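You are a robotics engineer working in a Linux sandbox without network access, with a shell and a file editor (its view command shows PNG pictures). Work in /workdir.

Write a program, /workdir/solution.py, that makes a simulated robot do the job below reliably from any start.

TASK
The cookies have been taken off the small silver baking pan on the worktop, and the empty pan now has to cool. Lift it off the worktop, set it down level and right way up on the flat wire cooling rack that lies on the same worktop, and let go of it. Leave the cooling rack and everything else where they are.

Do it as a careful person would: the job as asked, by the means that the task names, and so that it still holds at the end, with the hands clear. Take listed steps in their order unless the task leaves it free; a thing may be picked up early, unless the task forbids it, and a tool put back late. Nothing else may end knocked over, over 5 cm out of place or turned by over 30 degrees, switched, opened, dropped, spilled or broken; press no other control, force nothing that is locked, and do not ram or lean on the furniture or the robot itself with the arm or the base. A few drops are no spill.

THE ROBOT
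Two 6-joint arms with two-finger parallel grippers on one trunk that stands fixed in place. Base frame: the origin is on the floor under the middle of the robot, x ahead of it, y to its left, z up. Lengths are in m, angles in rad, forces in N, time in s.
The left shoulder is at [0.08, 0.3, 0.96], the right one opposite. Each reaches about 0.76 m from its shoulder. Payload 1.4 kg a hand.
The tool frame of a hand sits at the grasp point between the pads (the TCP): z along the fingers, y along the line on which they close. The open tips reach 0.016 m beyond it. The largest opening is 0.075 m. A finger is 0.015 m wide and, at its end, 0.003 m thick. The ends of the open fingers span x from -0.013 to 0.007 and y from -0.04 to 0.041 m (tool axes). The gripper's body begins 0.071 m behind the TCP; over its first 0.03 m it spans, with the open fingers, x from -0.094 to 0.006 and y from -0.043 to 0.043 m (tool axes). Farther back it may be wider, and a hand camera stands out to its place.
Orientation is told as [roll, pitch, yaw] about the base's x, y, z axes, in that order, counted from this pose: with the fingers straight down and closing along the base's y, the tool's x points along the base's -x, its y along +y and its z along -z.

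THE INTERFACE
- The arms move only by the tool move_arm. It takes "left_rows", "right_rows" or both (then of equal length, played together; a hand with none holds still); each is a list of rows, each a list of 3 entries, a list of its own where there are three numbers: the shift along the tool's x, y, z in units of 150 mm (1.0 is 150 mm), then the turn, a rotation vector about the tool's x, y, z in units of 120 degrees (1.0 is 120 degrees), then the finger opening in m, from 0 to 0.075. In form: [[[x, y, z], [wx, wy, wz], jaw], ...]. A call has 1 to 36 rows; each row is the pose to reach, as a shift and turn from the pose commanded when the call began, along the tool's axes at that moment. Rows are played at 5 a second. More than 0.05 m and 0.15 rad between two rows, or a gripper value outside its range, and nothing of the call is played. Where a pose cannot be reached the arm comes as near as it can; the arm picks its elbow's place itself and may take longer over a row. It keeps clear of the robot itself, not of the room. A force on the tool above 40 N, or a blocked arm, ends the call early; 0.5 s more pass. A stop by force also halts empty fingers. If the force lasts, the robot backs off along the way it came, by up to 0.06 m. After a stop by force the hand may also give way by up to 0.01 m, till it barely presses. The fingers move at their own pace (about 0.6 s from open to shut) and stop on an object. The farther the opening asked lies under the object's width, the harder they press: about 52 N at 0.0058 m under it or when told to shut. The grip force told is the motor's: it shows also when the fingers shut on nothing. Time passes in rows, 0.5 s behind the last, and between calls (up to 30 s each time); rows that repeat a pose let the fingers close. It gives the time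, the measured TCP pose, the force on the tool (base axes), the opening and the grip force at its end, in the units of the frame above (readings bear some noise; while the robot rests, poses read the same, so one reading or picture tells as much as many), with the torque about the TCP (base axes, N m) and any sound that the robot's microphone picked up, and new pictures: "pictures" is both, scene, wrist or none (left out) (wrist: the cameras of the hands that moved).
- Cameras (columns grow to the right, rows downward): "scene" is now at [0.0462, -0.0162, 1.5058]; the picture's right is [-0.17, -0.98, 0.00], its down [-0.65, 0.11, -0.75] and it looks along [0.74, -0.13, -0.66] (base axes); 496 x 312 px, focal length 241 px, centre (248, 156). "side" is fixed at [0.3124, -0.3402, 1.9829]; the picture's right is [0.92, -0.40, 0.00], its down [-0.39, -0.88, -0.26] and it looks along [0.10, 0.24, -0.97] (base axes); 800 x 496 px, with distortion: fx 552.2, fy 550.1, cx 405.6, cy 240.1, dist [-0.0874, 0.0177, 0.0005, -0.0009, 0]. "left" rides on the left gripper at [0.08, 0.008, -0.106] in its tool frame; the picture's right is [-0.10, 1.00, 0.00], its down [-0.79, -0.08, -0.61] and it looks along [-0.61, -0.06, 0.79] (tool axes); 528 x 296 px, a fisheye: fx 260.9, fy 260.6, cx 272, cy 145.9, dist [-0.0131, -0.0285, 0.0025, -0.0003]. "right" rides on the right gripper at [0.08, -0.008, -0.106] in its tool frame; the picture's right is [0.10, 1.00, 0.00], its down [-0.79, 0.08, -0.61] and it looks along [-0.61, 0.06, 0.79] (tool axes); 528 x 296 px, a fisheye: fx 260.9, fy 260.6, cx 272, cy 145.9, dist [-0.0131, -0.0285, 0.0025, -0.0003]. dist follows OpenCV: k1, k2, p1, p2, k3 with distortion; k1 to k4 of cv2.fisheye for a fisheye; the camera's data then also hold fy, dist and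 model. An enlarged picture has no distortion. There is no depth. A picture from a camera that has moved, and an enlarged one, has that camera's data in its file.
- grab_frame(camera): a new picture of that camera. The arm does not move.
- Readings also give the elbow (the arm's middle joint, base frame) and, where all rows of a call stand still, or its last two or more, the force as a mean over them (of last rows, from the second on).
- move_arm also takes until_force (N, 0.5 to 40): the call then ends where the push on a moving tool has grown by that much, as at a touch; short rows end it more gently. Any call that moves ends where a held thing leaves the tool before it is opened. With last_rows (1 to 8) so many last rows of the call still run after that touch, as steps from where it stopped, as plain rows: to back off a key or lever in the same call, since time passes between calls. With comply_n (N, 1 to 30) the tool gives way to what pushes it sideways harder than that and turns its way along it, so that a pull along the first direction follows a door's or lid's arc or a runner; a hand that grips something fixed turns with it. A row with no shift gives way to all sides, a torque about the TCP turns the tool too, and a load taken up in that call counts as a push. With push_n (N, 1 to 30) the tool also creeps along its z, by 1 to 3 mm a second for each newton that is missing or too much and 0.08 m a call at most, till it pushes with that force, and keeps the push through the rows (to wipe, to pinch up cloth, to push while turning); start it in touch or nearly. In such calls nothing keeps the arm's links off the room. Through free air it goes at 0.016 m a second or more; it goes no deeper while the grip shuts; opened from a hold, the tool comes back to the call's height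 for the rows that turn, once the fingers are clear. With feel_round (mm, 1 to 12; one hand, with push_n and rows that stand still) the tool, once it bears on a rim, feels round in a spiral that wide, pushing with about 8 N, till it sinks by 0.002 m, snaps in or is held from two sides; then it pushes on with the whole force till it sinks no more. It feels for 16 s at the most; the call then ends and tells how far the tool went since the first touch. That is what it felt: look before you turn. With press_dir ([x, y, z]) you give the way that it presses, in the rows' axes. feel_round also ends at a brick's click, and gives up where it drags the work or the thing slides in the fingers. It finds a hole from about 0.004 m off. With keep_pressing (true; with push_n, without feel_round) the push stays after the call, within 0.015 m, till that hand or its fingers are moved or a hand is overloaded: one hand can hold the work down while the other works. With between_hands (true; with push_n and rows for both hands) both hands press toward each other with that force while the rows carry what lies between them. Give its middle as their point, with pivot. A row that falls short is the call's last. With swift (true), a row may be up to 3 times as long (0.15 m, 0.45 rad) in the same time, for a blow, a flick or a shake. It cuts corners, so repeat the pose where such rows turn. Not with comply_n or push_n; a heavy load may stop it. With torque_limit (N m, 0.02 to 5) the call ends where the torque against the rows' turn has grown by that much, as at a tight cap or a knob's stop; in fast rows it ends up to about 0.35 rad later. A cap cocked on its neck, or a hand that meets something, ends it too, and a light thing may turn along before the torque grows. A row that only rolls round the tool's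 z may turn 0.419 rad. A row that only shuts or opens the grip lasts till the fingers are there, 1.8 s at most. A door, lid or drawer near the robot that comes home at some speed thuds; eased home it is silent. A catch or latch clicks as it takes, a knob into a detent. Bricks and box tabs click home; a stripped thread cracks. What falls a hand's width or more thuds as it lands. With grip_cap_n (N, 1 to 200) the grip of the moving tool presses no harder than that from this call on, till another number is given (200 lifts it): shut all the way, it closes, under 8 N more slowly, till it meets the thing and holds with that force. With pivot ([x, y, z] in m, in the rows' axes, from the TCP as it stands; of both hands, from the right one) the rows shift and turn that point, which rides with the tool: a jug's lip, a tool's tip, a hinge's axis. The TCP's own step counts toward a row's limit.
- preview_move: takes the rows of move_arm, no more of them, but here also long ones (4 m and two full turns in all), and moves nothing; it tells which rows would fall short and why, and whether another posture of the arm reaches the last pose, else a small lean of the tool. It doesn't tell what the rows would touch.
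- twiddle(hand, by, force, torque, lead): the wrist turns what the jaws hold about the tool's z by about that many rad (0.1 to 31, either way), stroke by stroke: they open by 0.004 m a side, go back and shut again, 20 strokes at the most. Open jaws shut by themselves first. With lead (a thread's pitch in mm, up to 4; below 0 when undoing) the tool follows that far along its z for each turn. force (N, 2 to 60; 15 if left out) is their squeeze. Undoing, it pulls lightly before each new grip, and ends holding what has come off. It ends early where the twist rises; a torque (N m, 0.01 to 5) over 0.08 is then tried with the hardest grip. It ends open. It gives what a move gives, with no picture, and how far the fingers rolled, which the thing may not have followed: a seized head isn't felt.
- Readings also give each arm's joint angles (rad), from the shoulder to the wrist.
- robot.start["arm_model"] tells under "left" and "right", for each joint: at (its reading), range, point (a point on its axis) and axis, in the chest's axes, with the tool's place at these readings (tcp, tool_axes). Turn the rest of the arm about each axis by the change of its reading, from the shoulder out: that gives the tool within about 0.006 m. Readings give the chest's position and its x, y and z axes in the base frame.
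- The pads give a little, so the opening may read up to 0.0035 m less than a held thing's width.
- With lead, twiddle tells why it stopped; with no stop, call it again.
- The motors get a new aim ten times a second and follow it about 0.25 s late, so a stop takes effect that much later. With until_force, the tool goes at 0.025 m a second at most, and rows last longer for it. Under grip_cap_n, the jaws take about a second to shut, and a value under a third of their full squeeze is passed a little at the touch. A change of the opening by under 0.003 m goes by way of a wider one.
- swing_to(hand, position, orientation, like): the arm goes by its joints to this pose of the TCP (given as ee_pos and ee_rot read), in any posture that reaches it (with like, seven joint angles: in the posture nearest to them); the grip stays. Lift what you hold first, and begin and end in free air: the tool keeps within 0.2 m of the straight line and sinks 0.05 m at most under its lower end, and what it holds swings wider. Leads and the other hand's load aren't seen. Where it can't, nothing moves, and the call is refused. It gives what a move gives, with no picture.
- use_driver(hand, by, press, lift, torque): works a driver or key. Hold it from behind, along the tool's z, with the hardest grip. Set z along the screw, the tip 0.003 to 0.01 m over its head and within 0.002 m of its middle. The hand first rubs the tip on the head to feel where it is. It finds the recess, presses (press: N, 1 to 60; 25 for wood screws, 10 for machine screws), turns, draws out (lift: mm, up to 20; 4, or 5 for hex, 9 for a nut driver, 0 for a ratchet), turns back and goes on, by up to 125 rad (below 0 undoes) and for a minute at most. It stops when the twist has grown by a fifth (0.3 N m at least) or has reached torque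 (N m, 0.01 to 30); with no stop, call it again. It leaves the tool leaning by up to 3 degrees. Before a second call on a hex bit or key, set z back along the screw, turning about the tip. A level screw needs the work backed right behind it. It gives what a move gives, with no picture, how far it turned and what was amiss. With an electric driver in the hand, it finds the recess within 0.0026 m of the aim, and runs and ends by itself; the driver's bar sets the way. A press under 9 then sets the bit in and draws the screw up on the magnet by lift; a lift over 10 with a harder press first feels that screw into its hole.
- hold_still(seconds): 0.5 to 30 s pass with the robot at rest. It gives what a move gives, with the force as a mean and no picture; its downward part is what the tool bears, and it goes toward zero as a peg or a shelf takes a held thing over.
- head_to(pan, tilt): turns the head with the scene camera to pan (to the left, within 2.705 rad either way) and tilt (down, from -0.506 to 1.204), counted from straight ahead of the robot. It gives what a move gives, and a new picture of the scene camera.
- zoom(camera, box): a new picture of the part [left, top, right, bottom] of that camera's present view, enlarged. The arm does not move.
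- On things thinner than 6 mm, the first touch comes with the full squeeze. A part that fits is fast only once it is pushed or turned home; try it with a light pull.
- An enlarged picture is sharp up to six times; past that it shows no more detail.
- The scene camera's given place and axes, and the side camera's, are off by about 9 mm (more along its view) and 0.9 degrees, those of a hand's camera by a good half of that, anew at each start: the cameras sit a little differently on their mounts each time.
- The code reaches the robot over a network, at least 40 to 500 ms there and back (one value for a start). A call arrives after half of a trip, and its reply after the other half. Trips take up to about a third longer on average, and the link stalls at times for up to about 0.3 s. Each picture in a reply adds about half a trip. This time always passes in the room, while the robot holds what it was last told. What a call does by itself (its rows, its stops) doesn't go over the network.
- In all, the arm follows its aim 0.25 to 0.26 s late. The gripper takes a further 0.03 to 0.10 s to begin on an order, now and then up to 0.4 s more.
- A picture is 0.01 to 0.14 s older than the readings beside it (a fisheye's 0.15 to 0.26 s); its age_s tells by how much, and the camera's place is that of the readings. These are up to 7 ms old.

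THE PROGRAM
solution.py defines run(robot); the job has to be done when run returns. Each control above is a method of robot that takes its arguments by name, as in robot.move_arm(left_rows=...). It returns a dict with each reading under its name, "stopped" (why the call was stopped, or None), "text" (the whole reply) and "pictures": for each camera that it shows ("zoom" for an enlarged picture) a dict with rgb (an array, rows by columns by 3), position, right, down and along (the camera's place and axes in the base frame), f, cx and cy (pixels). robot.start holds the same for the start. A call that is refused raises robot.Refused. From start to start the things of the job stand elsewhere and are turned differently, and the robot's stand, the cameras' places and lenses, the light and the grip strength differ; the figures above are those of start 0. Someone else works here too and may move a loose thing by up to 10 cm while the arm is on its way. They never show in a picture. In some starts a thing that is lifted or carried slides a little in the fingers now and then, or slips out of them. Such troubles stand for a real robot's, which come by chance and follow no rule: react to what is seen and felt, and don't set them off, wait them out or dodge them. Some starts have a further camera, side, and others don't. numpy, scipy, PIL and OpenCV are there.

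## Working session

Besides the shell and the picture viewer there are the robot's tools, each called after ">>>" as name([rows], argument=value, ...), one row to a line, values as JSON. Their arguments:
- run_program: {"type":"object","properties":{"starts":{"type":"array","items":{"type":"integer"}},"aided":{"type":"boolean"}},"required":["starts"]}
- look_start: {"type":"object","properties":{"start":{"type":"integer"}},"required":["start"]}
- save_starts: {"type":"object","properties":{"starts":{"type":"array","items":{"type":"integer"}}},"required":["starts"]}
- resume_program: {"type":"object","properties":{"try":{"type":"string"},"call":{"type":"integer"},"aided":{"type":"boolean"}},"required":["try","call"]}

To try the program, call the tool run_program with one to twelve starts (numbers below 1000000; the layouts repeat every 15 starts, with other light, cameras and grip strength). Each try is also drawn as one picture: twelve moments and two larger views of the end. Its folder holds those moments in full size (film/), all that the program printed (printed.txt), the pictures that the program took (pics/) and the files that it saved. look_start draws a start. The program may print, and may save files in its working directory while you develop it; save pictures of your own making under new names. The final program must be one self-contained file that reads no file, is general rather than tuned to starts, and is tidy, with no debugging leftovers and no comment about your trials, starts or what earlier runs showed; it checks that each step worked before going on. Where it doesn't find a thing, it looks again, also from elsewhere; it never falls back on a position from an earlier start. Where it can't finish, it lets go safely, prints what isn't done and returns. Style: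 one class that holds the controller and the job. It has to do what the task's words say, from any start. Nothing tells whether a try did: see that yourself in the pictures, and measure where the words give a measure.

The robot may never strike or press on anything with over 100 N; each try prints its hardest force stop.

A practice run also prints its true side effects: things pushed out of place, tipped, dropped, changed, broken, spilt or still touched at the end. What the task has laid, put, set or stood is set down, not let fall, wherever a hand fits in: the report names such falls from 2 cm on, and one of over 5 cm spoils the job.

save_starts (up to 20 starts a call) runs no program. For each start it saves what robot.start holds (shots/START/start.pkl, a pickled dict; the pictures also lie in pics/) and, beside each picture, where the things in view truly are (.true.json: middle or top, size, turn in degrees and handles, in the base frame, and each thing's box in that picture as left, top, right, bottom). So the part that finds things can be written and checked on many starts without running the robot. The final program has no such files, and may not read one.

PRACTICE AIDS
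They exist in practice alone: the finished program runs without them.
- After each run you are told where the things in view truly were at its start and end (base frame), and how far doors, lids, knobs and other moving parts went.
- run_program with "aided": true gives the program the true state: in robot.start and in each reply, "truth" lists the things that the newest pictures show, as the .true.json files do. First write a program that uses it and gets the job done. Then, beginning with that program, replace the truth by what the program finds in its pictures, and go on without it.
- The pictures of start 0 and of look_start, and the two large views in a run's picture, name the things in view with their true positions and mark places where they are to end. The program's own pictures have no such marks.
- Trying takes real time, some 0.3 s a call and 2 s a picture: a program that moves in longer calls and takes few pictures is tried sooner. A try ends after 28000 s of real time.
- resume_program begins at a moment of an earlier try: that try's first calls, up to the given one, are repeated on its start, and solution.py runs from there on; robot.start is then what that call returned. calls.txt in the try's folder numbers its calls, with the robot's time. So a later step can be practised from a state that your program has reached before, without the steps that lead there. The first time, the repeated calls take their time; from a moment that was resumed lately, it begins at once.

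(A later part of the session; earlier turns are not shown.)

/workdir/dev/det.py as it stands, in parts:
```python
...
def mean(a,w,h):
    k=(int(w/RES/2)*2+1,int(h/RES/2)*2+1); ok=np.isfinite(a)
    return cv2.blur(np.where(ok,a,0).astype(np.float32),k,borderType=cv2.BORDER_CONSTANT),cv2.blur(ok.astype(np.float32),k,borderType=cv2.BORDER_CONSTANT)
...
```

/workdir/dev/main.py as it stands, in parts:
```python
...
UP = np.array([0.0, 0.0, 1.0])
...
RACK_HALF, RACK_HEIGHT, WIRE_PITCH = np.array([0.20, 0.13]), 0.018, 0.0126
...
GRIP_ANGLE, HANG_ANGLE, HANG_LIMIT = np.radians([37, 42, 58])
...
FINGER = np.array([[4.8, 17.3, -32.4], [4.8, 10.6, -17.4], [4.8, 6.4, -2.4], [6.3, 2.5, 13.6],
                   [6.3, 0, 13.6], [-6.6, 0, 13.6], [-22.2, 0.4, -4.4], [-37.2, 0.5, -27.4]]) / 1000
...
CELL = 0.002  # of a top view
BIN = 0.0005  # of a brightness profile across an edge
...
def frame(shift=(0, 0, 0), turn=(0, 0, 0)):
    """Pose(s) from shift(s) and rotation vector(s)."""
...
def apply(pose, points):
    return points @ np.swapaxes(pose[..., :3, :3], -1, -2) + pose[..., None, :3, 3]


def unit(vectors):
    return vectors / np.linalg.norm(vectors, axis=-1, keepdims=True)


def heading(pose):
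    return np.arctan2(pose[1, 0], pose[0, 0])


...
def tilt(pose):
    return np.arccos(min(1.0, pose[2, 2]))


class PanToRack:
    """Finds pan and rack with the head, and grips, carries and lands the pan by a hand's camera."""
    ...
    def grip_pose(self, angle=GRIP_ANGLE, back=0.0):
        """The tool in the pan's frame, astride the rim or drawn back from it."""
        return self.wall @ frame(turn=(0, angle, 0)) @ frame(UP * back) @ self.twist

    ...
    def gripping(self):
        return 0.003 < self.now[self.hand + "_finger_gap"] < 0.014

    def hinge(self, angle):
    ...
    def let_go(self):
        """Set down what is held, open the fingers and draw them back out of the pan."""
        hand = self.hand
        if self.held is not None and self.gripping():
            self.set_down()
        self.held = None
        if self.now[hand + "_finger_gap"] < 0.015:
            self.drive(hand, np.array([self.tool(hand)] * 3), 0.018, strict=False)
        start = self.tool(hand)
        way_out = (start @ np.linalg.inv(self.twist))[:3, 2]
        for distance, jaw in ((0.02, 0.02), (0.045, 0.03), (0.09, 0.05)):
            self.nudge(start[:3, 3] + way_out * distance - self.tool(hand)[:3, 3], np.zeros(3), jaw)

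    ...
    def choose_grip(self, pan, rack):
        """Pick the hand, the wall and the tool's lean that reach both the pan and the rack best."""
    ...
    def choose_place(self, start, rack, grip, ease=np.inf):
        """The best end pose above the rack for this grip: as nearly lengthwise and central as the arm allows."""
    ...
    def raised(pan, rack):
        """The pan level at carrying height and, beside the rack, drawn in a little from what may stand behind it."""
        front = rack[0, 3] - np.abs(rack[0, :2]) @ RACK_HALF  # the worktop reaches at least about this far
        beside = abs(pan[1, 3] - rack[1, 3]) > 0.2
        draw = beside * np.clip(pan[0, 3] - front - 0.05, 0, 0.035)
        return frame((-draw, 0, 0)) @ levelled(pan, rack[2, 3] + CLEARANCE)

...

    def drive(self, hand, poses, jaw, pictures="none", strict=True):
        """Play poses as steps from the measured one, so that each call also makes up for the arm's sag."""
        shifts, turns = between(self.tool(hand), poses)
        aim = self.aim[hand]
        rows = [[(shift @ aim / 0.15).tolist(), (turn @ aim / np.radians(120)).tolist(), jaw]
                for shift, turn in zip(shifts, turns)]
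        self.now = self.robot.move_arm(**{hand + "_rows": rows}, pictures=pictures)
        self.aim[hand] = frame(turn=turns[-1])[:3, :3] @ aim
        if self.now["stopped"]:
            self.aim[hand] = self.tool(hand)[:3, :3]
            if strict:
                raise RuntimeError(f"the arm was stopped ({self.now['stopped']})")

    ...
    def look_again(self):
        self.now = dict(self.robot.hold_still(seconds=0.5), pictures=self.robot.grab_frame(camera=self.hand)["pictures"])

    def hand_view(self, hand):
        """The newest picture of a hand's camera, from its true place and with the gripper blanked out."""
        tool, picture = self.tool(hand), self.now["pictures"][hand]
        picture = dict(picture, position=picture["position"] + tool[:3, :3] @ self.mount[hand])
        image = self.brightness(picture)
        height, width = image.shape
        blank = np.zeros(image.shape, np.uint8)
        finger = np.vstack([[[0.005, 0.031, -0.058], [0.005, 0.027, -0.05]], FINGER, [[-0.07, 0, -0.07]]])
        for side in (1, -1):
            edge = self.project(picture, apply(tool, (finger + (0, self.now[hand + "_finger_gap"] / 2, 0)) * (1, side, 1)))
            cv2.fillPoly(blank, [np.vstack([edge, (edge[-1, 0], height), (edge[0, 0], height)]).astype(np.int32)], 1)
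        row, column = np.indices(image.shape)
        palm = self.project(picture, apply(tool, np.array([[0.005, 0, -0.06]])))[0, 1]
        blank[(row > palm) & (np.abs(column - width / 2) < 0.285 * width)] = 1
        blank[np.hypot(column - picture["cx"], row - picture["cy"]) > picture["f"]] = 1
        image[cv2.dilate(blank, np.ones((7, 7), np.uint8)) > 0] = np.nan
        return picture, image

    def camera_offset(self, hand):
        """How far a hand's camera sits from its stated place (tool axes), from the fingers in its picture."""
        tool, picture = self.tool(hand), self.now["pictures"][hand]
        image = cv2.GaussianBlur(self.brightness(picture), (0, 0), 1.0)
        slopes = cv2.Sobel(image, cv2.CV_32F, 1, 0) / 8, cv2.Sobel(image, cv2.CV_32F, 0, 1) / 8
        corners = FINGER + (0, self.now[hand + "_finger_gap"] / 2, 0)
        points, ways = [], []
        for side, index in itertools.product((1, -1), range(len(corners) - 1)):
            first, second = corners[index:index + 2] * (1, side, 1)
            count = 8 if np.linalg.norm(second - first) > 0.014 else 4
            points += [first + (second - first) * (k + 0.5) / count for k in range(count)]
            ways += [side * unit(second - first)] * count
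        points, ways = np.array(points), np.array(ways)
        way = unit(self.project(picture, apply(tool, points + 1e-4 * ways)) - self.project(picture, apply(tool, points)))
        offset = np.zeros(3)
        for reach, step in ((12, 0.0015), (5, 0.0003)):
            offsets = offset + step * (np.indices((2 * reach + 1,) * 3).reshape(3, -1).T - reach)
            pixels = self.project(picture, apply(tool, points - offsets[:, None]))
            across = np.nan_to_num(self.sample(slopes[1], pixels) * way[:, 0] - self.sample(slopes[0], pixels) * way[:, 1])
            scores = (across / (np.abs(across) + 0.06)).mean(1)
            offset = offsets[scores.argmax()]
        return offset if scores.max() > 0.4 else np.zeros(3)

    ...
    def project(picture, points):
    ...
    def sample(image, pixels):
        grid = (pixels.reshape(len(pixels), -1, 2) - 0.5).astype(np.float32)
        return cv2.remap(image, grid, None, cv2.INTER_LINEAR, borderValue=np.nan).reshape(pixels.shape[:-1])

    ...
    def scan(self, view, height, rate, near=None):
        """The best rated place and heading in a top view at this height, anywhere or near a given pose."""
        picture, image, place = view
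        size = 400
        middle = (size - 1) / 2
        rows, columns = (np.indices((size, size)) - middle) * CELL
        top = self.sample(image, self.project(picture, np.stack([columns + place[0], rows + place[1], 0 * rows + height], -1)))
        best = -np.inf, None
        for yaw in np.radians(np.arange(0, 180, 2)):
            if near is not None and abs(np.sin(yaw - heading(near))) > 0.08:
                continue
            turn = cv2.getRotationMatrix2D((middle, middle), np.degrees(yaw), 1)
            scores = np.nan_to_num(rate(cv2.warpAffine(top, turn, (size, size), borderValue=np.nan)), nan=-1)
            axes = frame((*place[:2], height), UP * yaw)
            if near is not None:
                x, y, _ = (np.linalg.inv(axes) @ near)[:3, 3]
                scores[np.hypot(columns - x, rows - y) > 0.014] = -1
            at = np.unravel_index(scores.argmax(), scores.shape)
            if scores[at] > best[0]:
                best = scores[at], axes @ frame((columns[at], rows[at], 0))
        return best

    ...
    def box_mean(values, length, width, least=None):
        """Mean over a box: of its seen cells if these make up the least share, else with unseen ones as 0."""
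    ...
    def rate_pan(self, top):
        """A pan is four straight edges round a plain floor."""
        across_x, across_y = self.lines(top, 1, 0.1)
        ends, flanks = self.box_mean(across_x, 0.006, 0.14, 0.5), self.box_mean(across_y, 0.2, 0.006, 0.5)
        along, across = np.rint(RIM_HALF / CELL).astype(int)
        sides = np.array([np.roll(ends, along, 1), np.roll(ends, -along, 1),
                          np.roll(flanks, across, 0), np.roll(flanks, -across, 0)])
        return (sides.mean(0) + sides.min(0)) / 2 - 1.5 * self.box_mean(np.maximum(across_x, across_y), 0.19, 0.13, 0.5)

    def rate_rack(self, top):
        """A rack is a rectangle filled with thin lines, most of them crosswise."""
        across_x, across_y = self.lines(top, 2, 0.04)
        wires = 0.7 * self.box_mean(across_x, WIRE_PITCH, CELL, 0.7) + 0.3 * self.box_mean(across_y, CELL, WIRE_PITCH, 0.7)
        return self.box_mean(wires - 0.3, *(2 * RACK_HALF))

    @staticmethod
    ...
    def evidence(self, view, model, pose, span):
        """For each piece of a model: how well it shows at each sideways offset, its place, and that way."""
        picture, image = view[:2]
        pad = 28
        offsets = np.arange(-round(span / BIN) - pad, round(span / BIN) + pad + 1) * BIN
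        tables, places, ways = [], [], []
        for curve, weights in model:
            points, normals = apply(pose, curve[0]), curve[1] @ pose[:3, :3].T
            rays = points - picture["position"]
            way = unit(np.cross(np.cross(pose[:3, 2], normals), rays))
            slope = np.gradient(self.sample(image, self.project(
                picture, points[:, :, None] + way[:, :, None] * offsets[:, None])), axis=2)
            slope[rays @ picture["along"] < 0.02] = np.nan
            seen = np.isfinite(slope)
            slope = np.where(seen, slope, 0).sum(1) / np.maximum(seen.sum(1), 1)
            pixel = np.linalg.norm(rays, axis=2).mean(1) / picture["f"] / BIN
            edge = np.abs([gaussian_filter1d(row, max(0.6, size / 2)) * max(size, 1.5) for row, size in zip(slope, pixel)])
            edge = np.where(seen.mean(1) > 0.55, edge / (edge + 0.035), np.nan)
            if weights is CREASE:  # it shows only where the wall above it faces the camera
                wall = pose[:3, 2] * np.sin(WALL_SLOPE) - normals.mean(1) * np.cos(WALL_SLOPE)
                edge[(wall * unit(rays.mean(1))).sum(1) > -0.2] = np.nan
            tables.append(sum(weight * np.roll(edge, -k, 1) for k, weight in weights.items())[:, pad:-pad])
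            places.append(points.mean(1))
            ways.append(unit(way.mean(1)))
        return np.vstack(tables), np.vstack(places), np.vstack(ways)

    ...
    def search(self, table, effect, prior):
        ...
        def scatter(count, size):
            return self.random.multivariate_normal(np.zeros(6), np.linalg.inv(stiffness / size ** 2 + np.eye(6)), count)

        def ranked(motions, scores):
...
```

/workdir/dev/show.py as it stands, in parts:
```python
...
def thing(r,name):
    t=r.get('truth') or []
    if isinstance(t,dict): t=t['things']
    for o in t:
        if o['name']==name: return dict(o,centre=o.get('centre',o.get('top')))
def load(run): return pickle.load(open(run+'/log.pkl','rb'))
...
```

>>> run_program(starts=[1019,1020,1021,1022,1023,1024,1025], aided=true)

```text
start 1019: the program ran to its end; ended at 128 s after 89 calls; force stops 0; side effects: none; picture: runs/024_start1019/film.png
truly, at the start (base frame, m): small baking pan middle [0.534, -0.127, 0.922], turned 149.0 degrees; cooling rack top [0.59, 0.187, 0.928], turned 0.0 degrees; cooling rack middle [0.59, 0.187, 0.919], turned 0.0 degrees; mini oven door middle [0.667, -0.351, 1.053], turned to -0.0 degrees (shut 0.0, open 88.0); top supply cupboard drawer middle [0.663, 0.478, 0.787], slid to 0.0 (shut 0.0, open 0.475); right supply cupboard cupboard door middle [0.465, -0.425, 0.515], turned to 0.0 degrees (shut 0.0, open 94.0); dish cloth middle [0.602, 0.608, 0.911], its own corners [[0.433, 0.767, 0.911], [0.444, 0.462, 0.912], [0.752, 0.461, 0.911], [0.741, 0.765, 0.911]], 100% lying open
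truly, at the end (base frame, m): small baking pan middle [0.592, 0.185, 0.94], turned -178.0 degrees; cooling rack top [0.59, 0.187, 0.928], turned 0.0 degrees; dish cloth middle [0.602, 0.608, 0.911], its own corners [[0.433, 0.767, 0.911], [0.444, 0.462, 0.912], [0.752, 0.461, 0.911], [0.741, 0.765, 0.911]], 100% lying open; mini oven timer dial middle [0.653, -0.572, 1.004], turned to -0.0 degrees (shut 0.0, open 270.0); mini oven door middle [0.667, -0.351, 1.053], turned to -0.0 degrees (shut 0.0, open 88.0); mini oven temperature dial middle [0.653, -0.572, 1.102], turned to -0.0 degrees (shut 0.0, open 270.0); cooling rack middle [0.59, 0.187, 0.919], turned 0.0 degrees
truly, parts that move: mini oven door turns from 0 (shut) to 88 (open) degrees: -0 at the start, -0 to -0 on the way, -0 at the end; top supply cupboard drawer slides from 0 (shut) to 475 (open) mm: 0 at the start, 0 to 0 on the way, 0 at the end; right supply cupboard cupboard door turns from 0 (shut) to 94 (open) degrees: 0 at the start, 0 to 0 on the way, 0 at the end; mini oven timer dial turns from 0 (shut) to 270 (open) degrees: -0 at the start, -0 to -0 on the way, -0 at the end; mini oven temperature dial turns from 0 (shut) to 270 (open) degrees: -0 at the start, -0 to -0 on the way, -0 at the end; left supply cupboard cupboard door turns from 0 (shut) to 94 (open) degrees: 0 at the start, 0 to 0 on the way, 0 at the end
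Starting afresh: forced abort at overlap 0.31.
Done: the pan lies level on the cooling rack and the hands are clear.

start 1020: the program ran to its end; ended at 198 s after 141 calls; force stops 0; side effects: none; picture: runs/024_start1020/film.png
truly, at the start (base frame, m): small baking pan middle [0.521, -0.295, 0.922], turned 71.0 degrees; cooling rack top [0.59, 0.09, 0.928], turned 0.0 degrees; cooling rack middle [0.59, 0.09, 0.919], turned 0.0 degrees; mini oven timer dial middle [0.653, -0.622, 1.004], turned to -0.0 degrees (shut 0.0, open 270.0); dish cloth middle [0.602, 0.558, 0.911], its own corners [[0.433, 0.717, 0.911], [0.444, 0.412, 0.912], [0.752, 0.411, 0.911], [0.741, 0.715, 0.911]], 100% lying open; top supply cupboard drawer middle [0.663, 0.428, 0.787], slid to 0.0 (shut 0.0, open 0.475); right supply cupboard cupboard door middle [0.465, -0.475, 0.515], turned to 0.0 degrees (shut 0.0, open 94.0); mini oven temperature dial middle [0.653, -0.622, 1.102], turned to -0.0 degrees (shut 0.0, open 270.0)
truly, at the end (base frame, m): small baking pan middle [0.556, 0.097, 0.94], turned -5.0 degrees; cooling rack top [0.591, 0.09, 0.928], turned 0.0 degrees; dish cloth middle [0.602, 0.558, 0.911], its own corners [[0.433, 0.717, 0.911], [0.444, 0.412, 0.912], [0.752, 0.411, 0.911], [0.741, 0.715, 0.911]], 100% lying open; mini oven door middle [0.667, -0.401, 1.053], turned to -0.0 degrees (shut 0.0, open 88.0); mini oven timer dial middle [0.653, -0.622, 1.004], turned to -0.0 degrees (shut 0.0, open 270.0); mini oven temperature dial middle [0.653, -0.622, 1.102], turned to -0.0 degrees (shut 0.0, open 270.0)
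truly, parts that move: mini oven timer dial turns from 0 (shut) to 270 (open) degrees: -0 at the start, -0 to -0 on the way, -0 at the end; top supply cupboard drawer slides from 0 (shut) to 475 (open) mm: 0 at the start, 0 to 0 on the way, 0 at the end; right supply cupboard cupboard door turns from 0 (shut) to 94 (open) degrees: 0 at the start, 0 to 0 on the way, 0 at the end; mini oven temperature dial turns from 0 (shut) to 270 (open) degrees: -0 at the start, -0 to -0 on the way, -0 at the end; mini oven door turns from 0 (shut) to 88 (open) degrees: -0 at the start, -0 to -0 on the way, -0 at the end; left supply cupboard cupboard door turns from 0 (shut) to 94 (open) degrees: 0 at the start, 0 to 0 on the way, 0 at the end; second supply cupboard drawer slides from 0 (shut) to 475 (open) mm: 0 at the start, 0 to 0 on the way, 0 at the end
Starting afresh: forced abort at overlap 0.28.
Done: the pan lies level on the cooling rack and the hands are clear.

start 1021: the program ran to its end; ended at 144 s after 103 calls; force stops 0; side effects: none; picture: runs/024_start1021/film.png
truly, at the start (base frame, m): small baking pan middle [0.528, -0.103, 0.922], turned -85.0 degrees; cooling rack top [0.619, 0.18, 0.928], turned 0.0 degrees; cooling rack middle [0.619, 0.18, 0.919], turned 0.0 degrees; dish cloth middle [0.602, 0.508, 0.911], its own corners [[0.433, 0.667, 0.911], [0.444, 0.362, 0.912], [0.752, 0.361, 0.911], [0.741, 0.665, 0.911]], 100% lying open; top supply cupboard drawer middle [0.663, 0.378, 0.787], slid to 0.0 (shut 0.0, open 0.475); mini oven door middle [0.667, -0.451, 1.053], turned to -0.0 degrees (shut 0.0, open 88.0); second supply cupboard drawer middle [0.663, 0.378, 0.641], slid to 0.0 (shut 0.0, open 0.475); left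 supply cupboard cupboard door middle [0.465, -0.118, 0.515], turned to 0.0 degrees (shut 0.0, open 94.0)
truly, at the end (base frame, m): small baking pan middle [0.627, 0.166, 0.94], turned -7.0 degrees; cooling rack top [0.612, 0.178, 0.928], turned -1.0 degrees; dish cloth middle [0.602, 0.508, 0.911], its own corners [[0.433, 0.667, 0.911], [0.444, 0.362, 0.912], [0.752, 0.361, 0.911], [0.741, 0.665, 0.911]], 100% lying open; mini oven door middle [0.667, -0.451, 1.053], turned to -0.0 degrees (shut 0.0, open 88.0)
truly, parts that move: top supply cupboard drawer slides from 0 (shut) to 475 (open) mm: 0 at the start, 0 to 0 on the way, 0 at the end; mini oven door turns from 0 (shut) to 88 (open) degrees: -0 at the start, -0 to -0 on the way, -0 at the end; second supply cupboard drawer slides from 0 (shut) to 475 (open) mm: 0 at the start, 0 to 0 on the way, 0 at the end; left supply cupboard cupboard door turns from 0 (shut) to 94 (open) degrees: 0 at the start, 0 to 0 on the way, 0 at the end
Starting afresh: forced abort at overlap 0.28.
Done: the pan lies level on the cooling rack and the hands are clear.

start 1022: the program ran to its end; ended at 141 s after 99 calls; force stops 0; side effects: none; picture: runs/024_start1022/film.png
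truly, at the start (base frame, m): small baking pan middle [0.655, -0.119, 0.922], turned -166.0 degrees; cooling rack top [0.599, 0.165, 0.928], turned 1.0 degrees; cooling rack middle [0.599, 0.165, 0.919], turned 1.0 degrees; dish cloth middle [0.602, 0.508, 0.911], its own corners [[0.433, 0.667, 0.911], [0.444, 0.362, 0.912], [0.752, 0.361, 0.911], [0.741, 0.665, 0.911]], 100% lying open; top supply cupboard drawer middle [0.663, 0.378, 0.787], slid to 0.0 (shut 0.0, open 0.475); mini oven door middle [0.667, -0.451, 1.053], turned to -0.0 degrees (shut 0.0, open 88.0); second supply cupboard drawer middle [0.663, 0.378, 0.641], slid to 0.0 (shut 0.0, open 0.475); left supply cupboard cupboard door middle [0.465, -0.118, 0.515], turned to 0.0 degrees (shut 0.0, open 94.0)
truly, at the end (base frame, m): small baking pan middle [0.605, 0.162, 0.94], turned 179.0 degrees; cooling rack top [0.599, 0.165, 0.928], turned 1.0 degrees; dish cloth middle [0.602, 0.508, 0.911], its own corners [[0.433, 0.667, 0.911], [0.444, 0.362, 0.912], [0.752, 0.361, 0.911], [0.741, 0.665, 0.911]], 100% lying open; mini oven door middle [0.667, -0.451, 1.053], turned to -0.0 degrees (shut 0.0, open 88.0)
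truly, parts that move: top supply cupboard drawer slides from 0 (shut) to 475 (open) mm: 0 at the start, 0 to 0 on the way, 0 at the end; mini oven door turns from 0 (shut) to 88 (open) degrees: -0 at the start, -0 to -0 on the way, -0 at the end; second supply cupboard drawer slides from 0 (shut) to 475 (open) mm: 0 at the start, 0 to 0 on the way, 0 at the end; left supply cupboard cupboard door turns from 0 (shut) to 94 (open) degrees: 0 at the start, 0 to 0 on the way, 0 at the end
Starting afresh: forced abort at overlap 0.32.
Done: the pan lies level on the cooling rack and the hands are clear.

start 1023: the program ran to its end; ended at 228 s after 151 calls; force stops 0; side effects: none; picture: runs/024_start1023/film.png
truly, at the start (base frame, m): small baking pan middle [0.543, -0.168, 0.922], turned 64.0 degrees; cooling rack top [0.59, 0.143, 0.928], turned 0.0 degrees; cooling rack middle [0.59, 0.143, 0.919], turned 0.0 degrees; mini oven door middle [0.667, -0.351, 1.053], turned to -0.0 degrees (shut 0.0, open 88.0); top supply cupboard drawer middle [0.663, 0.478, 0.787], slid to 0.0 (shut 0.0, open 0.475); right supply cupboard cupboard door middle [0.465, -0.425, 0.515], turned to 0.0 degrees (shut 0.0, open 94.0); dish cloth middle [0.602, 0.608, 0.911], its own corners [[0.433, 0.767, 0.911], [0.444, 0.462, 0.912], [0.752, 0.461, 0.911], [0.741, 0.765, 0.911]], 100% lying open
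truly, at the end (base frame, m): small baking pan middle [0.601, 0.15, 0.94], turned 8.0 degrees; cooling rack top [0.59, 0.143, 0.928], turned 0.0 degrees; dish cloth middle [0.602, 0.608, 0.911], its own corners [[0.433, 0.767, 0.911], [0.444, 0.462, 0.912], [0.752, 0.461, 0.911], [0.741, 0.765, 0.911]], 100% lying open; mini oven timer dial middle [0.653, -0.572, 1.004], turned to -0.0 degrees (shut 0.0, open 270.0); mini oven temperature dial middle [0.653, -0.572, 1.102], turned to -0.0 degrees (shut 0.0, open 270.0); mini oven door middle [0.667, -0.351, 1.053], turned to -0.0 degrees (shut 0.0, open 88.0)
truly, parts that move: mini oven door turns from 0 (shut) to 88 (open) degrees: -0 at the start, -0 to -0 on the way, -0 at the end; top supply cupboard drawer slides from 0 (shut) to 475 (open) mm: 0 at the start, 0 to 0 on the way, 0 at the end; right supply cupboard cupboard door turns from 0 (shut) to 94 (open) degrees: 0 at the start, 0 to 0 on the way, 0 at the end; mini oven timer dial turns from 0 (shut) to 270 (open) degrees: -0 at the start, -0 to -0 on the way, -0 at the end; mini oven temperature dial turns from 0 (shut) to 270 (open) degrees: -0 at the start, -0 to -0 on the way, -0 at the end; left supply cupboard cupboard door turns from 0 (shut) to 94 (open) degrees: 0 at the start, 0 to 0 on the way, 0 at the end
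Starting afresh: forced abort at overlap 0.34.
Done: the pan lies level on the cooling rack and the hands are clear.

start 1024: the program ran to its end; ended at 141 s after 91 calls; force stops 0; side effects: none; picture: runs/024_start1024/film.png
truly, at the start (base frame, m): small baking pan middle [0.519, -0.227, 0.922], turned 81.0 degrees; cooling rack top [0.554, 0.163, 0.928], turned -108.0 degrees; cooling rack middle [0.554, 0.163, 0.919], turned -108.0 degrees; top supply cupboard drawer middle [0.663, 0.428, 0.787], slid to 0.0 (shut 0.0, open 0.475); dish cloth middle [0.602, 0.558, 0.911], its own corners [[0.433, 0.717, 0.911], [0.444, 0.412, 0.912], [0.752, 0.411, 0.911], [0.741, 0.715, 0.911]], 100% lying open; mini oven door middle [0.667, -0.401, 1.053], turned to -0.0 degrees (shut 0.0, open 88.0); right supply cupboard cupboard door middle [0.465, -0.475, 0.515], turned to 0.0 degrees (shut 0.0, open 94.0)
truly, at the end (base frame, m): small baking pan middle [0.561, 0.153, 0.94], turned 71.0 degrees; cooling rack top [0.554, 0.163, 0.928], turned -108.0 degrees; dish cloth middle [0.602, 0.558, 0.911], its own corners [[0.433, 0.717, 0.911], [0.444, 0.412, 0.912], [0.752, 0.411, 0.911], [0.741, 0.715, 0.911]], 100% lying open; cooling rack middle [0.554, 0.163, 0.919], turned -108.0 degrees; mini oven door middle [0.667, -0.401, 1.053], turned to -0.0 degrees (shut 0.0, open 88.0); mini oven timer dial middle [0.653, -0.622, 1.004], turned to -0.0 degrees (shut 0.0, open 270.0); mini oven temperature dial middle [0.653, -0.622, 1.102], turned to -0.0 degrees (shut 0.0, open 270.0)
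truly, parts that move: top supply cupboard drawer slides from 0 (shut) to 475 (open) mm: 0 at the start, 0 to 0 on the way, 0 at the end; mini oven door turns from 0 (shut) to 88 (open) degrees: -0 at the start, -0 to -0 on the way, -0 at the end; right supply cupboard cupboard door turns from 0 (shut) to 94 (open) degrees: 0 at the start, 0 to 0 on the way, 0 at the end; mini oven timer dial turns from 0 (shut) to 270 (open) degrees: -0 at the start, -0 to -0 on the way, -0 at the end; mini oven temperature dial turns from 0 (shut) to 270 (open) degrees: -0 at the start, -0 to -0 on the way, -0 at the end; left supply cupboard cupboard door turns from 0 (shut) to 94 (open) degrees: 0 at the start, 0 to 0 on the way, 0 at the end; second supply cupboard drawer slides from 0 (shut) to 475 (open) mm: 0 at the start, 0 to 0 on the way, 0 at the end
Starting afresh: forced abort at overlap 0.15.
Done: the pan lies level on the cooling rack and the hands are clear.

start 1025: the program ran to its end; ended at 181 s after 112 calls; force stops 0; side effects: none; picture: runs/024_start1025/film.png
truly, at the start (base frame, m): small baking pan middle [0.53, -0.298, 0.922], turned 89.0 degrees; cooling rack top [0.591, 0.107, 0.928], turned -90.0 degrees; cooling rack middle [0.591, 0.107, 0.919], turned -90.0 degrees; dish cloth middle [0.602, 0.508, 0.911], its own corners [[0.433, 0.667, 0.911], [0.444, 0.362, 0.912], [0.752, 0.361, 0.911], [0.741, 0.665, 0.911]], 100% lying open; top supply cupboard drawer middle [0.663, 0.378, 0.787], slid to 0.0 (shut 0.0, open 0.475); mini oven door middle [0.667, -0.451, 1.053], turned to -0.0 degrees (shut 0.0, open 88.0); second supply cupboard drawer middle [0.663, 0.378, 0.641], slid to 0.0 (shut 0.0, open 0.475);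 left supply cupboard cupboard door middle [0.465, -0.118, 0.515], turned to 0.0 degrees (shut 0.0, open 94.0)
truly, at the end (base frame, m): small baking pan middle [0.593, 0.105, 0.94], turned 90.0 degrees; cooling rack top [0.589, 0.108, 0.928], turned -90.0 degrees; dish cloth middle [0.602, 0.508, 0.911], its own corners [[0.433, 0.667, 0.911], [0.444, 0.362, 0.912], [0.752, 0.361, 0.911], [0.741, 0.665, 0.911]], 100% lying open; mini oven door middle [0.667, -0.451, 1.053], turned to -0.0 degrees (shut 0.0, open 88.0)
truly, parts that move: top supply cupboard drawer slides from 0 (shut) to 475 (open) mm: 0 at the start, 0 to 0 on the way, 0 at the end; mini oven door turns from 0 (shut) to 88 (open) degrees: -0 at the start, -0 to -0 on the way, -0 at the end; second supply cupboard drawer slides from 0 (shut) to 475 (open) mm: 0 at the start, 0 to 0 on the way, 0 at the end; left supply cupboard cupboard door turns from 0 (shut) to 94 (open) degrees: 0 at the start, 0 to 0 on the way, 0 at the end; mini oven timer dial turns from 0 (shut) to 270 (open) degrees: -0 at the start, -0 to -0 on the way, -0 at the end; mini oven temperature dial turns from 0 (shut) to 270 (open) degrees: -0 at the start, -0 to -0 on the way, -0 at the end; right supply cupboard cupboard door turns from 0 (shut) to 94 (open) degrees: 0 at the start, 0 to 0 on the way, 0 at the end
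Starting afresh: the pan is not where it was.
Starting afresh: forced abort at overlap 0.28.
Done: the pan lies level on the cooling rack and the hands are clear.
```

```bash
cd /workdir; cat > dev/t14.py <<'E'
from show import *; import glob
for a in sys.argv[1:]:
  for run in sorted(glob.glob('runs/%s*'%a)):
    L=load(run); z=None; o=[]
    for i,e in enumerate(L):
        if e['kind']=='call' and e['name']=='zoom': z=e
        if e['kind']=='fit' and e['args'][1]==2 and np.isscalar(e['args'][3]) and e['args'][3] in(.012,.016):
            o.append(e['out'])
            if len(o)==5:
                t=thing(z['r'],'small baking pan'); q=np.array([x[1] for x in o]); q[1:]-=.05; k=q.argmax(); P=o[k][0]
                if k or q[k]<.53 or (t and t['tilt']>0): print(run[5:],i,z['kw']['camera'],'k',k,'q %.2f plain %.2f'%(q[k],q[0]),'tilt %.1f true'%np.degrees(tilt(P)),t and t['tilt'],'d',t and ((P[:2,3]-t['centre'][:2])*1e3).round())
                o=[]
E
python3 dev/t14.py 022 023 024; python3 dev/brief.py 024 | grep -v survey
```

```text
023_start1012 20 scene k 3 q 0.58 plain 0.43 tilt 0.7 true 0 d [-4. -5.]
023_start1017 369 scene k 0 q 0.52 plain 0.52 tilt 0.6 true 0 d [10. -9.]
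024_start1019 244 scene k 0 q 0.60 plain 0.60 tilt 3.9 true 5 d [  6. -10.]
024_start1020 266 scene k 0 q 0.62 plain 0.62 tilt 5.0 true 5 d [7. 7.]
024_start1021 258 scene k 0 q 0.65 plain 0.65 tilt 4.8 true 5 d [  9. -11.]
024_start1022 259 scene k 0 q 0.53 plain 0.53 tilt 5.8 true 7 d [ 6. -1.]
024_start1023 263 scene k 0 q 0.61 plain 0.61 tilt 4.5 true 5 d [ 15. -10.]
024_start1024 241 scene k 0 q 0.67 plain 0.67 tilt 4.5 true 4 d [-5. 11.]
024_start1025 361 scene k 0 q 0.59 plain 0.59 tilt 6.3 true 7 d [8. 6.]
024_start1025 669 scene k 0 q 0.53 plain 0.53 tilt 1.3 true 0 d [3. 7.]
runs/024_start1019
   grip left short lean 0
   wrist q min 0.52 0.37 0.32 | held a 38..41 bk -8..-5 al 3 gf 51 looks 8 | carry foot 38..41 tilt<=1; last foot 15
   grip left short lean 7
   wrist q min 0.44 0.34 0.28 | held a 38..43 bk -10..-7 al 1 gf 51 looks 14 | carry foot 33..46 tilt<=2; last foot 18
runs/024_start1020
   grip right long lean 0
   wrist q min 0.47 0.32 0.31 | held a 38..41 bk -8..-6 al 3 gf 52 looks 9 | carry foot 35..40 tilt<=2; last foot 3
   grip left long lean 7
   wrist q min 0.53 0.41 0.30 | held a 39..40 bk -15..-7 al 2 gf 52 looks 13 | carry foot 38..50 tilt<=4; last foot 17
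   grip left long lean 23
   wrist q min 0.39 0.28 0.26 | held a 34..40 bk -7..-3 al 2 gf 52 looks 14 | carry foot 29..44 tilt<=5; last foot 18
runs/024_start1021
   grip left short lean 15
   wrist q min 0.58 0.40 0.34 | held a 39..41 bk -6..-3 al 3 gf 59 looks 8 | carry foot 37..39 tilt<=2; last foot 14
   grip left short lean 15
   wrist q min 0.39 0.32 0.28 | held a 38..39 bk -11..-5 al 5 gf 60 looks 18 | carry foot 29..38 tilt<=2; last foot 18
runs/024_start1022
   grip right short lean 23
   wrist q min 0.41 0.30 0.20 | held a 38..41 bk -7..-2 al 5 gf 51 looks 8 | carry foot 36..45 tilt<=2; last foot 0
   grip left short lean 23
   wrist q min 0.45 0.34 0.14 | held a 37..40 bk -12..-9 al 2 gf 51 looks 12 | carry foot 33..40 tilt<=2; last foot 17
runs/024_start1023
   grip left long lean 0
   wrist q min 0.58 0.54 0.29 | held a 39..41 bk -11..-7 al 2 gf 59 looks 8 | carry foot 30..39 tilt<=1; last foot 17
   grip right short lean 15
   wrist q min 0.44 0.22 0.30 | held a 36..42 bk -10..-7 al 4 gf 59 looks 15 | carry foot 27..33 tilt<=3; last foot 18
   grip right short lean 7
   wrist q min 0.49 0.32 0.22 | held a 38..41 bk -9..-6 al 1 gf 59 looks 11 | carry foot 34..51 tilt<=4; last foot 18
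runs/024_start1024
   grip left long lean 23
   wrist q min 0.48 0.30 0.31 | held a 39..43 bk -10..-5 al 5 gf 54 looks 8 | carry foot 39..41 tilt<=2; last foot 17
   grip left long lean 15
   wrist q min 0.54 0.39 0.28 | held a 38..39 bk -11..-9 al 2 gf 54 looks 15 | carry foot 37..47 tilt<=4; last foot 17
runs/024_start1025
   grip right long lean 15
   wrist q min 0.31 0.18 0.05
   grip right long lean 0
   wrist q min 0.51 0.33 0.30 | held a 39..41 bk -6..-4 al 2 gf 50 looks 11 | carry foot 34..40 tilt<=4; last foot 14
   grip left long lean 23
   wrist q min 0.49 0.33 0.25 | held a 38..40 bk -12..-7 al 3 gf 50 looks 14 | carry foot 38..44 tilt<=2; last foot 18
```

```bash
cd /workdir; awk 'length>118{print FILENAME": "FNR": "length}' dev/main.py; python3 -m pyflakes dev/main.py 2>&1 | head; python3 - <<'E'
import re,ast
s=open('dev/main.py').read()
t=ast.parse(s)
names=[n.name for n in ast.walk(t) if isinstance(n,ast.FunctionDef)]+re.findall(r'\b[A-Z][A-Z_]{2,}\b',s)+re.findall(r'self\.(\w+)',s)
for n in sorted(set(names)):
    c=len(re.findall(r'\b'+n+r'\b',s))
    if c<2: print('once:',n)
E
grep -n "#" dev/main.py | grep -v "# ------"
```

```text
dev/main.py: 574: 121
dev/main.py: 585: 123
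dev/main.py: 607: 121
dev/main.py: 612: 123
dev/main.py: 655: 127
dev/main.py: 697: 120
dev/main.py: 702: 123
dev/main.py: 742: 123
dev/main.py: 788: 120
python3.13: No module named pyflakes
once: INTER_LINEAR
once: __init__
22:# The pinched rim acts as a hinge: the fingers go in at one angle to the pan's upright, and
23:# the lifted pan sinks until its wall rests on the lower fingertip at a larger one.
26:SHALLOW = 0.014  # with the tool this far back from the rim, only the fingers' very tips are astride it
27:# Room between pan and rack on the way; it grows, as the arm's readings drift along the way.
29:# Room wanted between the pan's rim and the rack's edge, attempt by attempt.
32:# Edge of one shut finger as its camera sees it, and the hand's outermost points (tool frame).
39:CELL = 0.002  # of a top view
40:BIN = 0.0005  # of a brightness profile across an edge
41:# Weights of edge strength by bins inward: a round wire, a soft crease, a wire with no more outside it.
45:# Likely shift and turn of a held pan: across the jaws, along the rim, along the fingers.
47:ASLANT = (0.17, 0, 0), (-0.17, 0, 0), (0, 0.13, 0), (0, -0.13, 0)  # turns of a pan that rests on an edge
48:CLEAR_FIT, FAIR_FIT, WEAK_FIT = 0.42, 0.31, 0.27  # quality needed of a pan that is sought, followed, held
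95:        self.cameras = {}  # the last whole picture of each camera that has searched
97:        self.worktop = WORKTOP  # as the head sees it
104:        self.failures = []  # hand, kind of wall and lean of the grips that came to nothing
105:        self.hand = None  # the hand at work
106:        self.wall = None  # the gripped point of the rim in the pan's frame, x outward
107:        self.twist = None  # the tool in the frame of the fingers' way in
108:        self.pan = None  # the pan as last seen
109:        self.rack = None  # the rack by the arm's readings
110:        self.held = None  # the pan in the tool's frame while it is gripped
111:        self.slant = None  # how a truly level pan appears by the arm's readings
142:        # The arm's readings are a little off. The pan at rest shows by how much.
203:        lag = 0  # how much lower the hand has been sent since it last sank
245:        # The first step is short, as the arm settles when its joints begin to turn.
281:            # The joints also stick where they turn back, so a short stall has to be confirmed by sight.
343:        # The arm gives under the load, so the hand is sent to a steeper pose than it takes.
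353:        front = rack[0, 3] - np.abs(rack[0, :2]) @ RACK_HALF  # the worktop reaches at least about this far
453:        low[2] = 0.3  # the elbow stays bent
558:                if search or again:  # it may have been pushed, or the readings are far off
561:            else:  # it may have slid down the fingers and swung about the rim
744:            if weights is CREASE:  # it shows only where the wall above it faces the camera
```

```bash
cd /workdir; python3 - <<'E'
s=open('dev/main.py').read()
def rep(a,b):
    global s
    assert s.count(a)==1,(s.count(a),a)
    s=s.replace(a,b)
rep('''        self.now = dict(self.robot.hold_still(seconds=0.5), pictures=self.robot.grab_frame(camera=self.hand)["pictures"])
''','''        readings = self.robot.hold_still(seconds=0.5)
        self.now = dict(readings, pictures=self.robot.grab_frame(camera=self.hand)["pictures"])
''')
rep('''        finger = np.vstack([[[0.005, 0.031, -0.058], [0.005, 0.027, -0.05]], FINGER, [[-0.07, 0, -0.07]]])
        for side in (1, -1):
            edge = self.project(picture, apply(tool, (finger + (0, self.now[hand + "_finger_gap"] / 2, 0)) * (1, side, 1)))
''','''        finger = np.vstack([[[0.005, 0.031, -0.058], [0.005, 0.027, -0.05]], FINGER, [[-0.07, 0, -0.07]]])
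        finger[:, 1] += self.gap(hand) / 2
        for side in (1, -1):
            edge = self.project(picture, apply(tool, finger * (1, side, 1)))
''')
rep('''        way = unit(self.project(picture, apply(tool, points + 1e-4 * ways)) - self.project(picture, apply(tool, points)))
''','''        here, ahead = (self.project(picture, apply(tool, points + step * ways)) for step in (0, 1e-4))
        way = unit(ahead - here)
''')
rep('''            across = np.nan_to_num(self.sample(slopes[1], pixels) * way[:, 0] - self.sample(slopes[0], pixels) * way[:, 1])
''','''            rightward, downward = (self.sample(slope, pixels) for slope in slopes)
            across = np.nan_to_num(downward * way[:, 0] - rightward * way[:, 1])
''')
rep('''        top = self.sample(image, self.project(picture, np.stack([columns + place[0], rows + place[1], 0 * rows + height], -1)))
''','''        plane = np.stack([columns + place[0], rows + place[1], np.full_like(rows, height)], axis=-1)
        top = self.sample(image, self.project(picture, plane))
''')
rep('''        return (sides.mean(0) + sides.min(0)) / 2 - 1.5 * self.box_mean(np.maximum(across_x, across_y), 0.19, 0.13, 0.5)
''','''        clutter = self.box_mean(np.maximum(across_x, across_y), 0.19, 0.13, 0.5)
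        return (sides.mean(0) + sides.min(0)) / 2 - 1.5 * clutter
''')
rep('''        wires = 0.7 * self.box_mean(across_x, WIRE_PITCH, CELL, 0.7) + 0.3 * self.box_mean(across_y, CELL, WIRE_PITCH, 0.7)
        return self.box_mean(wires - 0.3, *(2 * RACK_HALF))
''','''        crosswise = self.box_mean(across_x, WIRE_PITCH, CELL, 0.7)
        lengthwise = self.box_mean(across_y, CELL, WIRE_PITCH, 0.7)
        return self.box_mean(0.7 * crosswise + 0.3 * lengthwise - 0.3, *(2 * RACK_HALF))
''')
rep('''            pixel = np.linalg.norm(rays, axis=2).mean(1) / picture["f"] / BIN
            edge = np.abs([gaussian_filter1d(row, max(0.6, size / 2)) * max(size, 1.5) for row, size in zip(slope, pixel)])
''','''            pixel_sizes = np.linalg.norm(rays, axis=2).mean(1) / picture["f"] / BIN
            edge = np.abs([gaussian_filter1d(row, max(0.6, size / 2)) * max(size, 1.5)
                           for row, size in zip(slope, pixel_sizes)])
''')
rep('''            return self.random.multivariate_normal(np.zeros(6), np.linalg.inv(stiffness / size ** 2 + np.eye(6)), count)
''','''            spread = np.linalg.inv(stiffness / size ** 2 + np.eye(6))
            return self.random.multivariate_normal(np.zeros(6), spread, count)
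''')
rep('''        corners = FINGER + (0, self.now[hand + "_finger_gap"] / 2, 0)
''','''        corners = FINGER + (0, self.gap(hand) / 2, 0)
''')
rep('''        return 0.003 < self.now[self.hand + "_finger_gap"] < 0.014
''','''        return 0.003 < self.gap(self.hand) < 0.014
''')
rep('''        if self.now[hand + "_finger_gap"] < 0.015:
''','''        if self.gap(hand) < 0.015:
''')
rep('''    def drive(self, hand, poses''','''    def gap(self, hand):
        return self.now[hand + "_finger_gap"]

    def drive(self, hand, poses''')
open('dev/main.py','w').write(s)
E
awk 'length>118{print FILENAME": "FNR": "length}' dev/main.py; grep -c _finger_gap dev/main.py
cat > dev/plan_moved.py <<'E'
from show import *; import json,time,types
from multiprocessing import Pool
cv2.setNumThreads(1)
def one(s):
    d=pickle.load(open(f'shots/{s}/start.pkl','rb'))
    T=json.load(open(f'shots/{s}/pics/000_scene.true.json'))['things']
    pan=[o for o in T if 'pan' in o['name']][0]; rack=[o for o in T if 'rack' in o['name'] and 'centre' in o][0]
    j=PanToRack(types.SimpleNamespace(start=d)); out=[]
    R=frame((*rack['centre'][:2],0.928),UP*np.radians(rack['yaw']))
    for a in range(0,360,45):
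        P=frame((*(pan['centre'][:2]+0.1*np.array([np.cos(np.radians(a)),np.sin(np.radians(a))])),0.91),UP*np.radians(pan['yaw']))
        try:
            j.choose_grip(P,R); w,end=j.choose_place(j.raised(P,R),R,j.grip_pose(HANG_ANGLE))
            out.append('%s%s %4.0f w%5.2f'%(j.hand[0],'L' if abs(j.wall[1,3])>.05 else 's',np.degrees(heading(P@j.wall)),w))
        except RuntimeError as e: out.append('NONE')
    return s,out
with Pool() as p:
    for s,o in p.map(one,range(15)): print('%2d'%s,' | '.join(o))
E
python3 dev/plan_moved.py
```

```text
1
 0 rL  161 w 0.14 | rL  161 w 0.14 | rL  161 w 0.11 | rL  161 w 0.11 | rL  161 w 0.11 | rL  161 w 0.11 | rL  161 w 0.11 | rL  161 w 0.14
 1 rL -175 w 0.15 | ls   95 w 0.24 | ls   95 w 0.31 | ls   95 w 0.32 | ls   95 w 0.34 | lL -175 w 0.15 | rL -175 w 0.12 | rL -175 w 0.15
 2 rs -166 w 0.23 | rs -166 w 0.38 | ls -166 w 0.40 | ls -166 w 0.40 | rs -166 w 0.40 | rs -166 w 0.37 | rs -166 w 0.34 | rs -166 w 0.35
 3 rL  154 w 0.14 | lL  154 w 0.13 | lL  154 w 0.12 | lL  154 w 0.12 | lL  154 w 0.12 | lL  154 w 0.14 | rL  154 w 0.11 | rL  154 w 0.14
 4 rL  171 w 0.33 | lL  171 w 0.37 | lL  171 w 0.40 | lL  171 w 0.40 | lL  171 w 0.37 | rL  171 w 0.33 | rL  171 w 0.33 | rL  171 w 0.33
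 5 rL  179 w 0.40 | rL  179 w 0.40 | rL  179 w 0.40 | rL  179 w 0.40 | rL  179 w 0.40 | rL  179 w 0.35 | rL  179 w 0.32 | rL  179 w 0.40
 6 ls  163 w 0.39 | ls  163 w 0.39 | ls  163 w 0.39 | ls  163 w 0.39 | ls  163 w 0.39 | ls  163 w 0.39 | ls  163 w 0.39 | ls  163 w 0.39
 7 rL  179 w 0.15 | rL  179 w 0.15 | rL  179 w 0.15 | ls   89 w 0.19 | rL  179 w 0.11 | rL  179 w 0.11 | rL  179 w 0.15 | rL  179 w 0.15
 8 lL  172 w 0.19 | lL  172 w 0.15 | lL  172 w 0.15 | ls   82 w 0.31 | lL  172 w 0.15 | lL  172 w 0.15 | rL  172 w 0.15 | rL  172 w 0.15
 9 rL  178 w 0.40 | rL  178 w 0.40 | lL  178 w 0.40 | lL  178 w 0.40 | rL  178 w 0.40 | rL  178 w 0.40 | rL  178 w 0.37 | rL  178 w 0.40
10 rL  177 w 0.15 | rL  177 w 0.15 | rL  177 w 0.12 | ls   87 w 0.19 | rL  177 w 0.11 | rL  177 w 0.11 | rL  177 w 0.12 | rL  177 w 0.15
11 rL  180 w 0.34 | rL  180 w 0.34 | lL  180 w 0.39 | lL  180 w 0.38 | rL  180 w 0.33 | rL  180 w 0.19 | rL  180 w 0.19 | rL  180 w 0.30
12 rs -162 w 0.14 | rs -162 w 0.30 | ls -162 w 0.39 | ls -162 w 0.39 | rs -162 w 0.37 | rs -162 w 0.29 | rs -162 w 0.19 | rs -162 w 0.18
13 rL  170 w 0.15 | rL  170 w 0.15 | rL  170 w 0.12 | lL  170 w 0.15 | lL  170 w 0.15 | rL  170 w 0.11 | rL  170 w 0.15 | rL  170 w 0.15
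14 ls  149 w 0.39 | ls  149 w 0.39 | ls  149 w 0.39 | ls  149 w 0.39 | ls  149 w 0.39 | ls  149 w 0.39 | ls  149 w 0.39 | ls  149 w 0.39
```

```bash
cd /workdir; cp dev/main.py solution.py; cp dev/main.py dev/main_v025.py; python3 -c "import solution; print('ok')"; grep -n -i "truth\|pickle\|open(" solution.py
```

```text
ok
```

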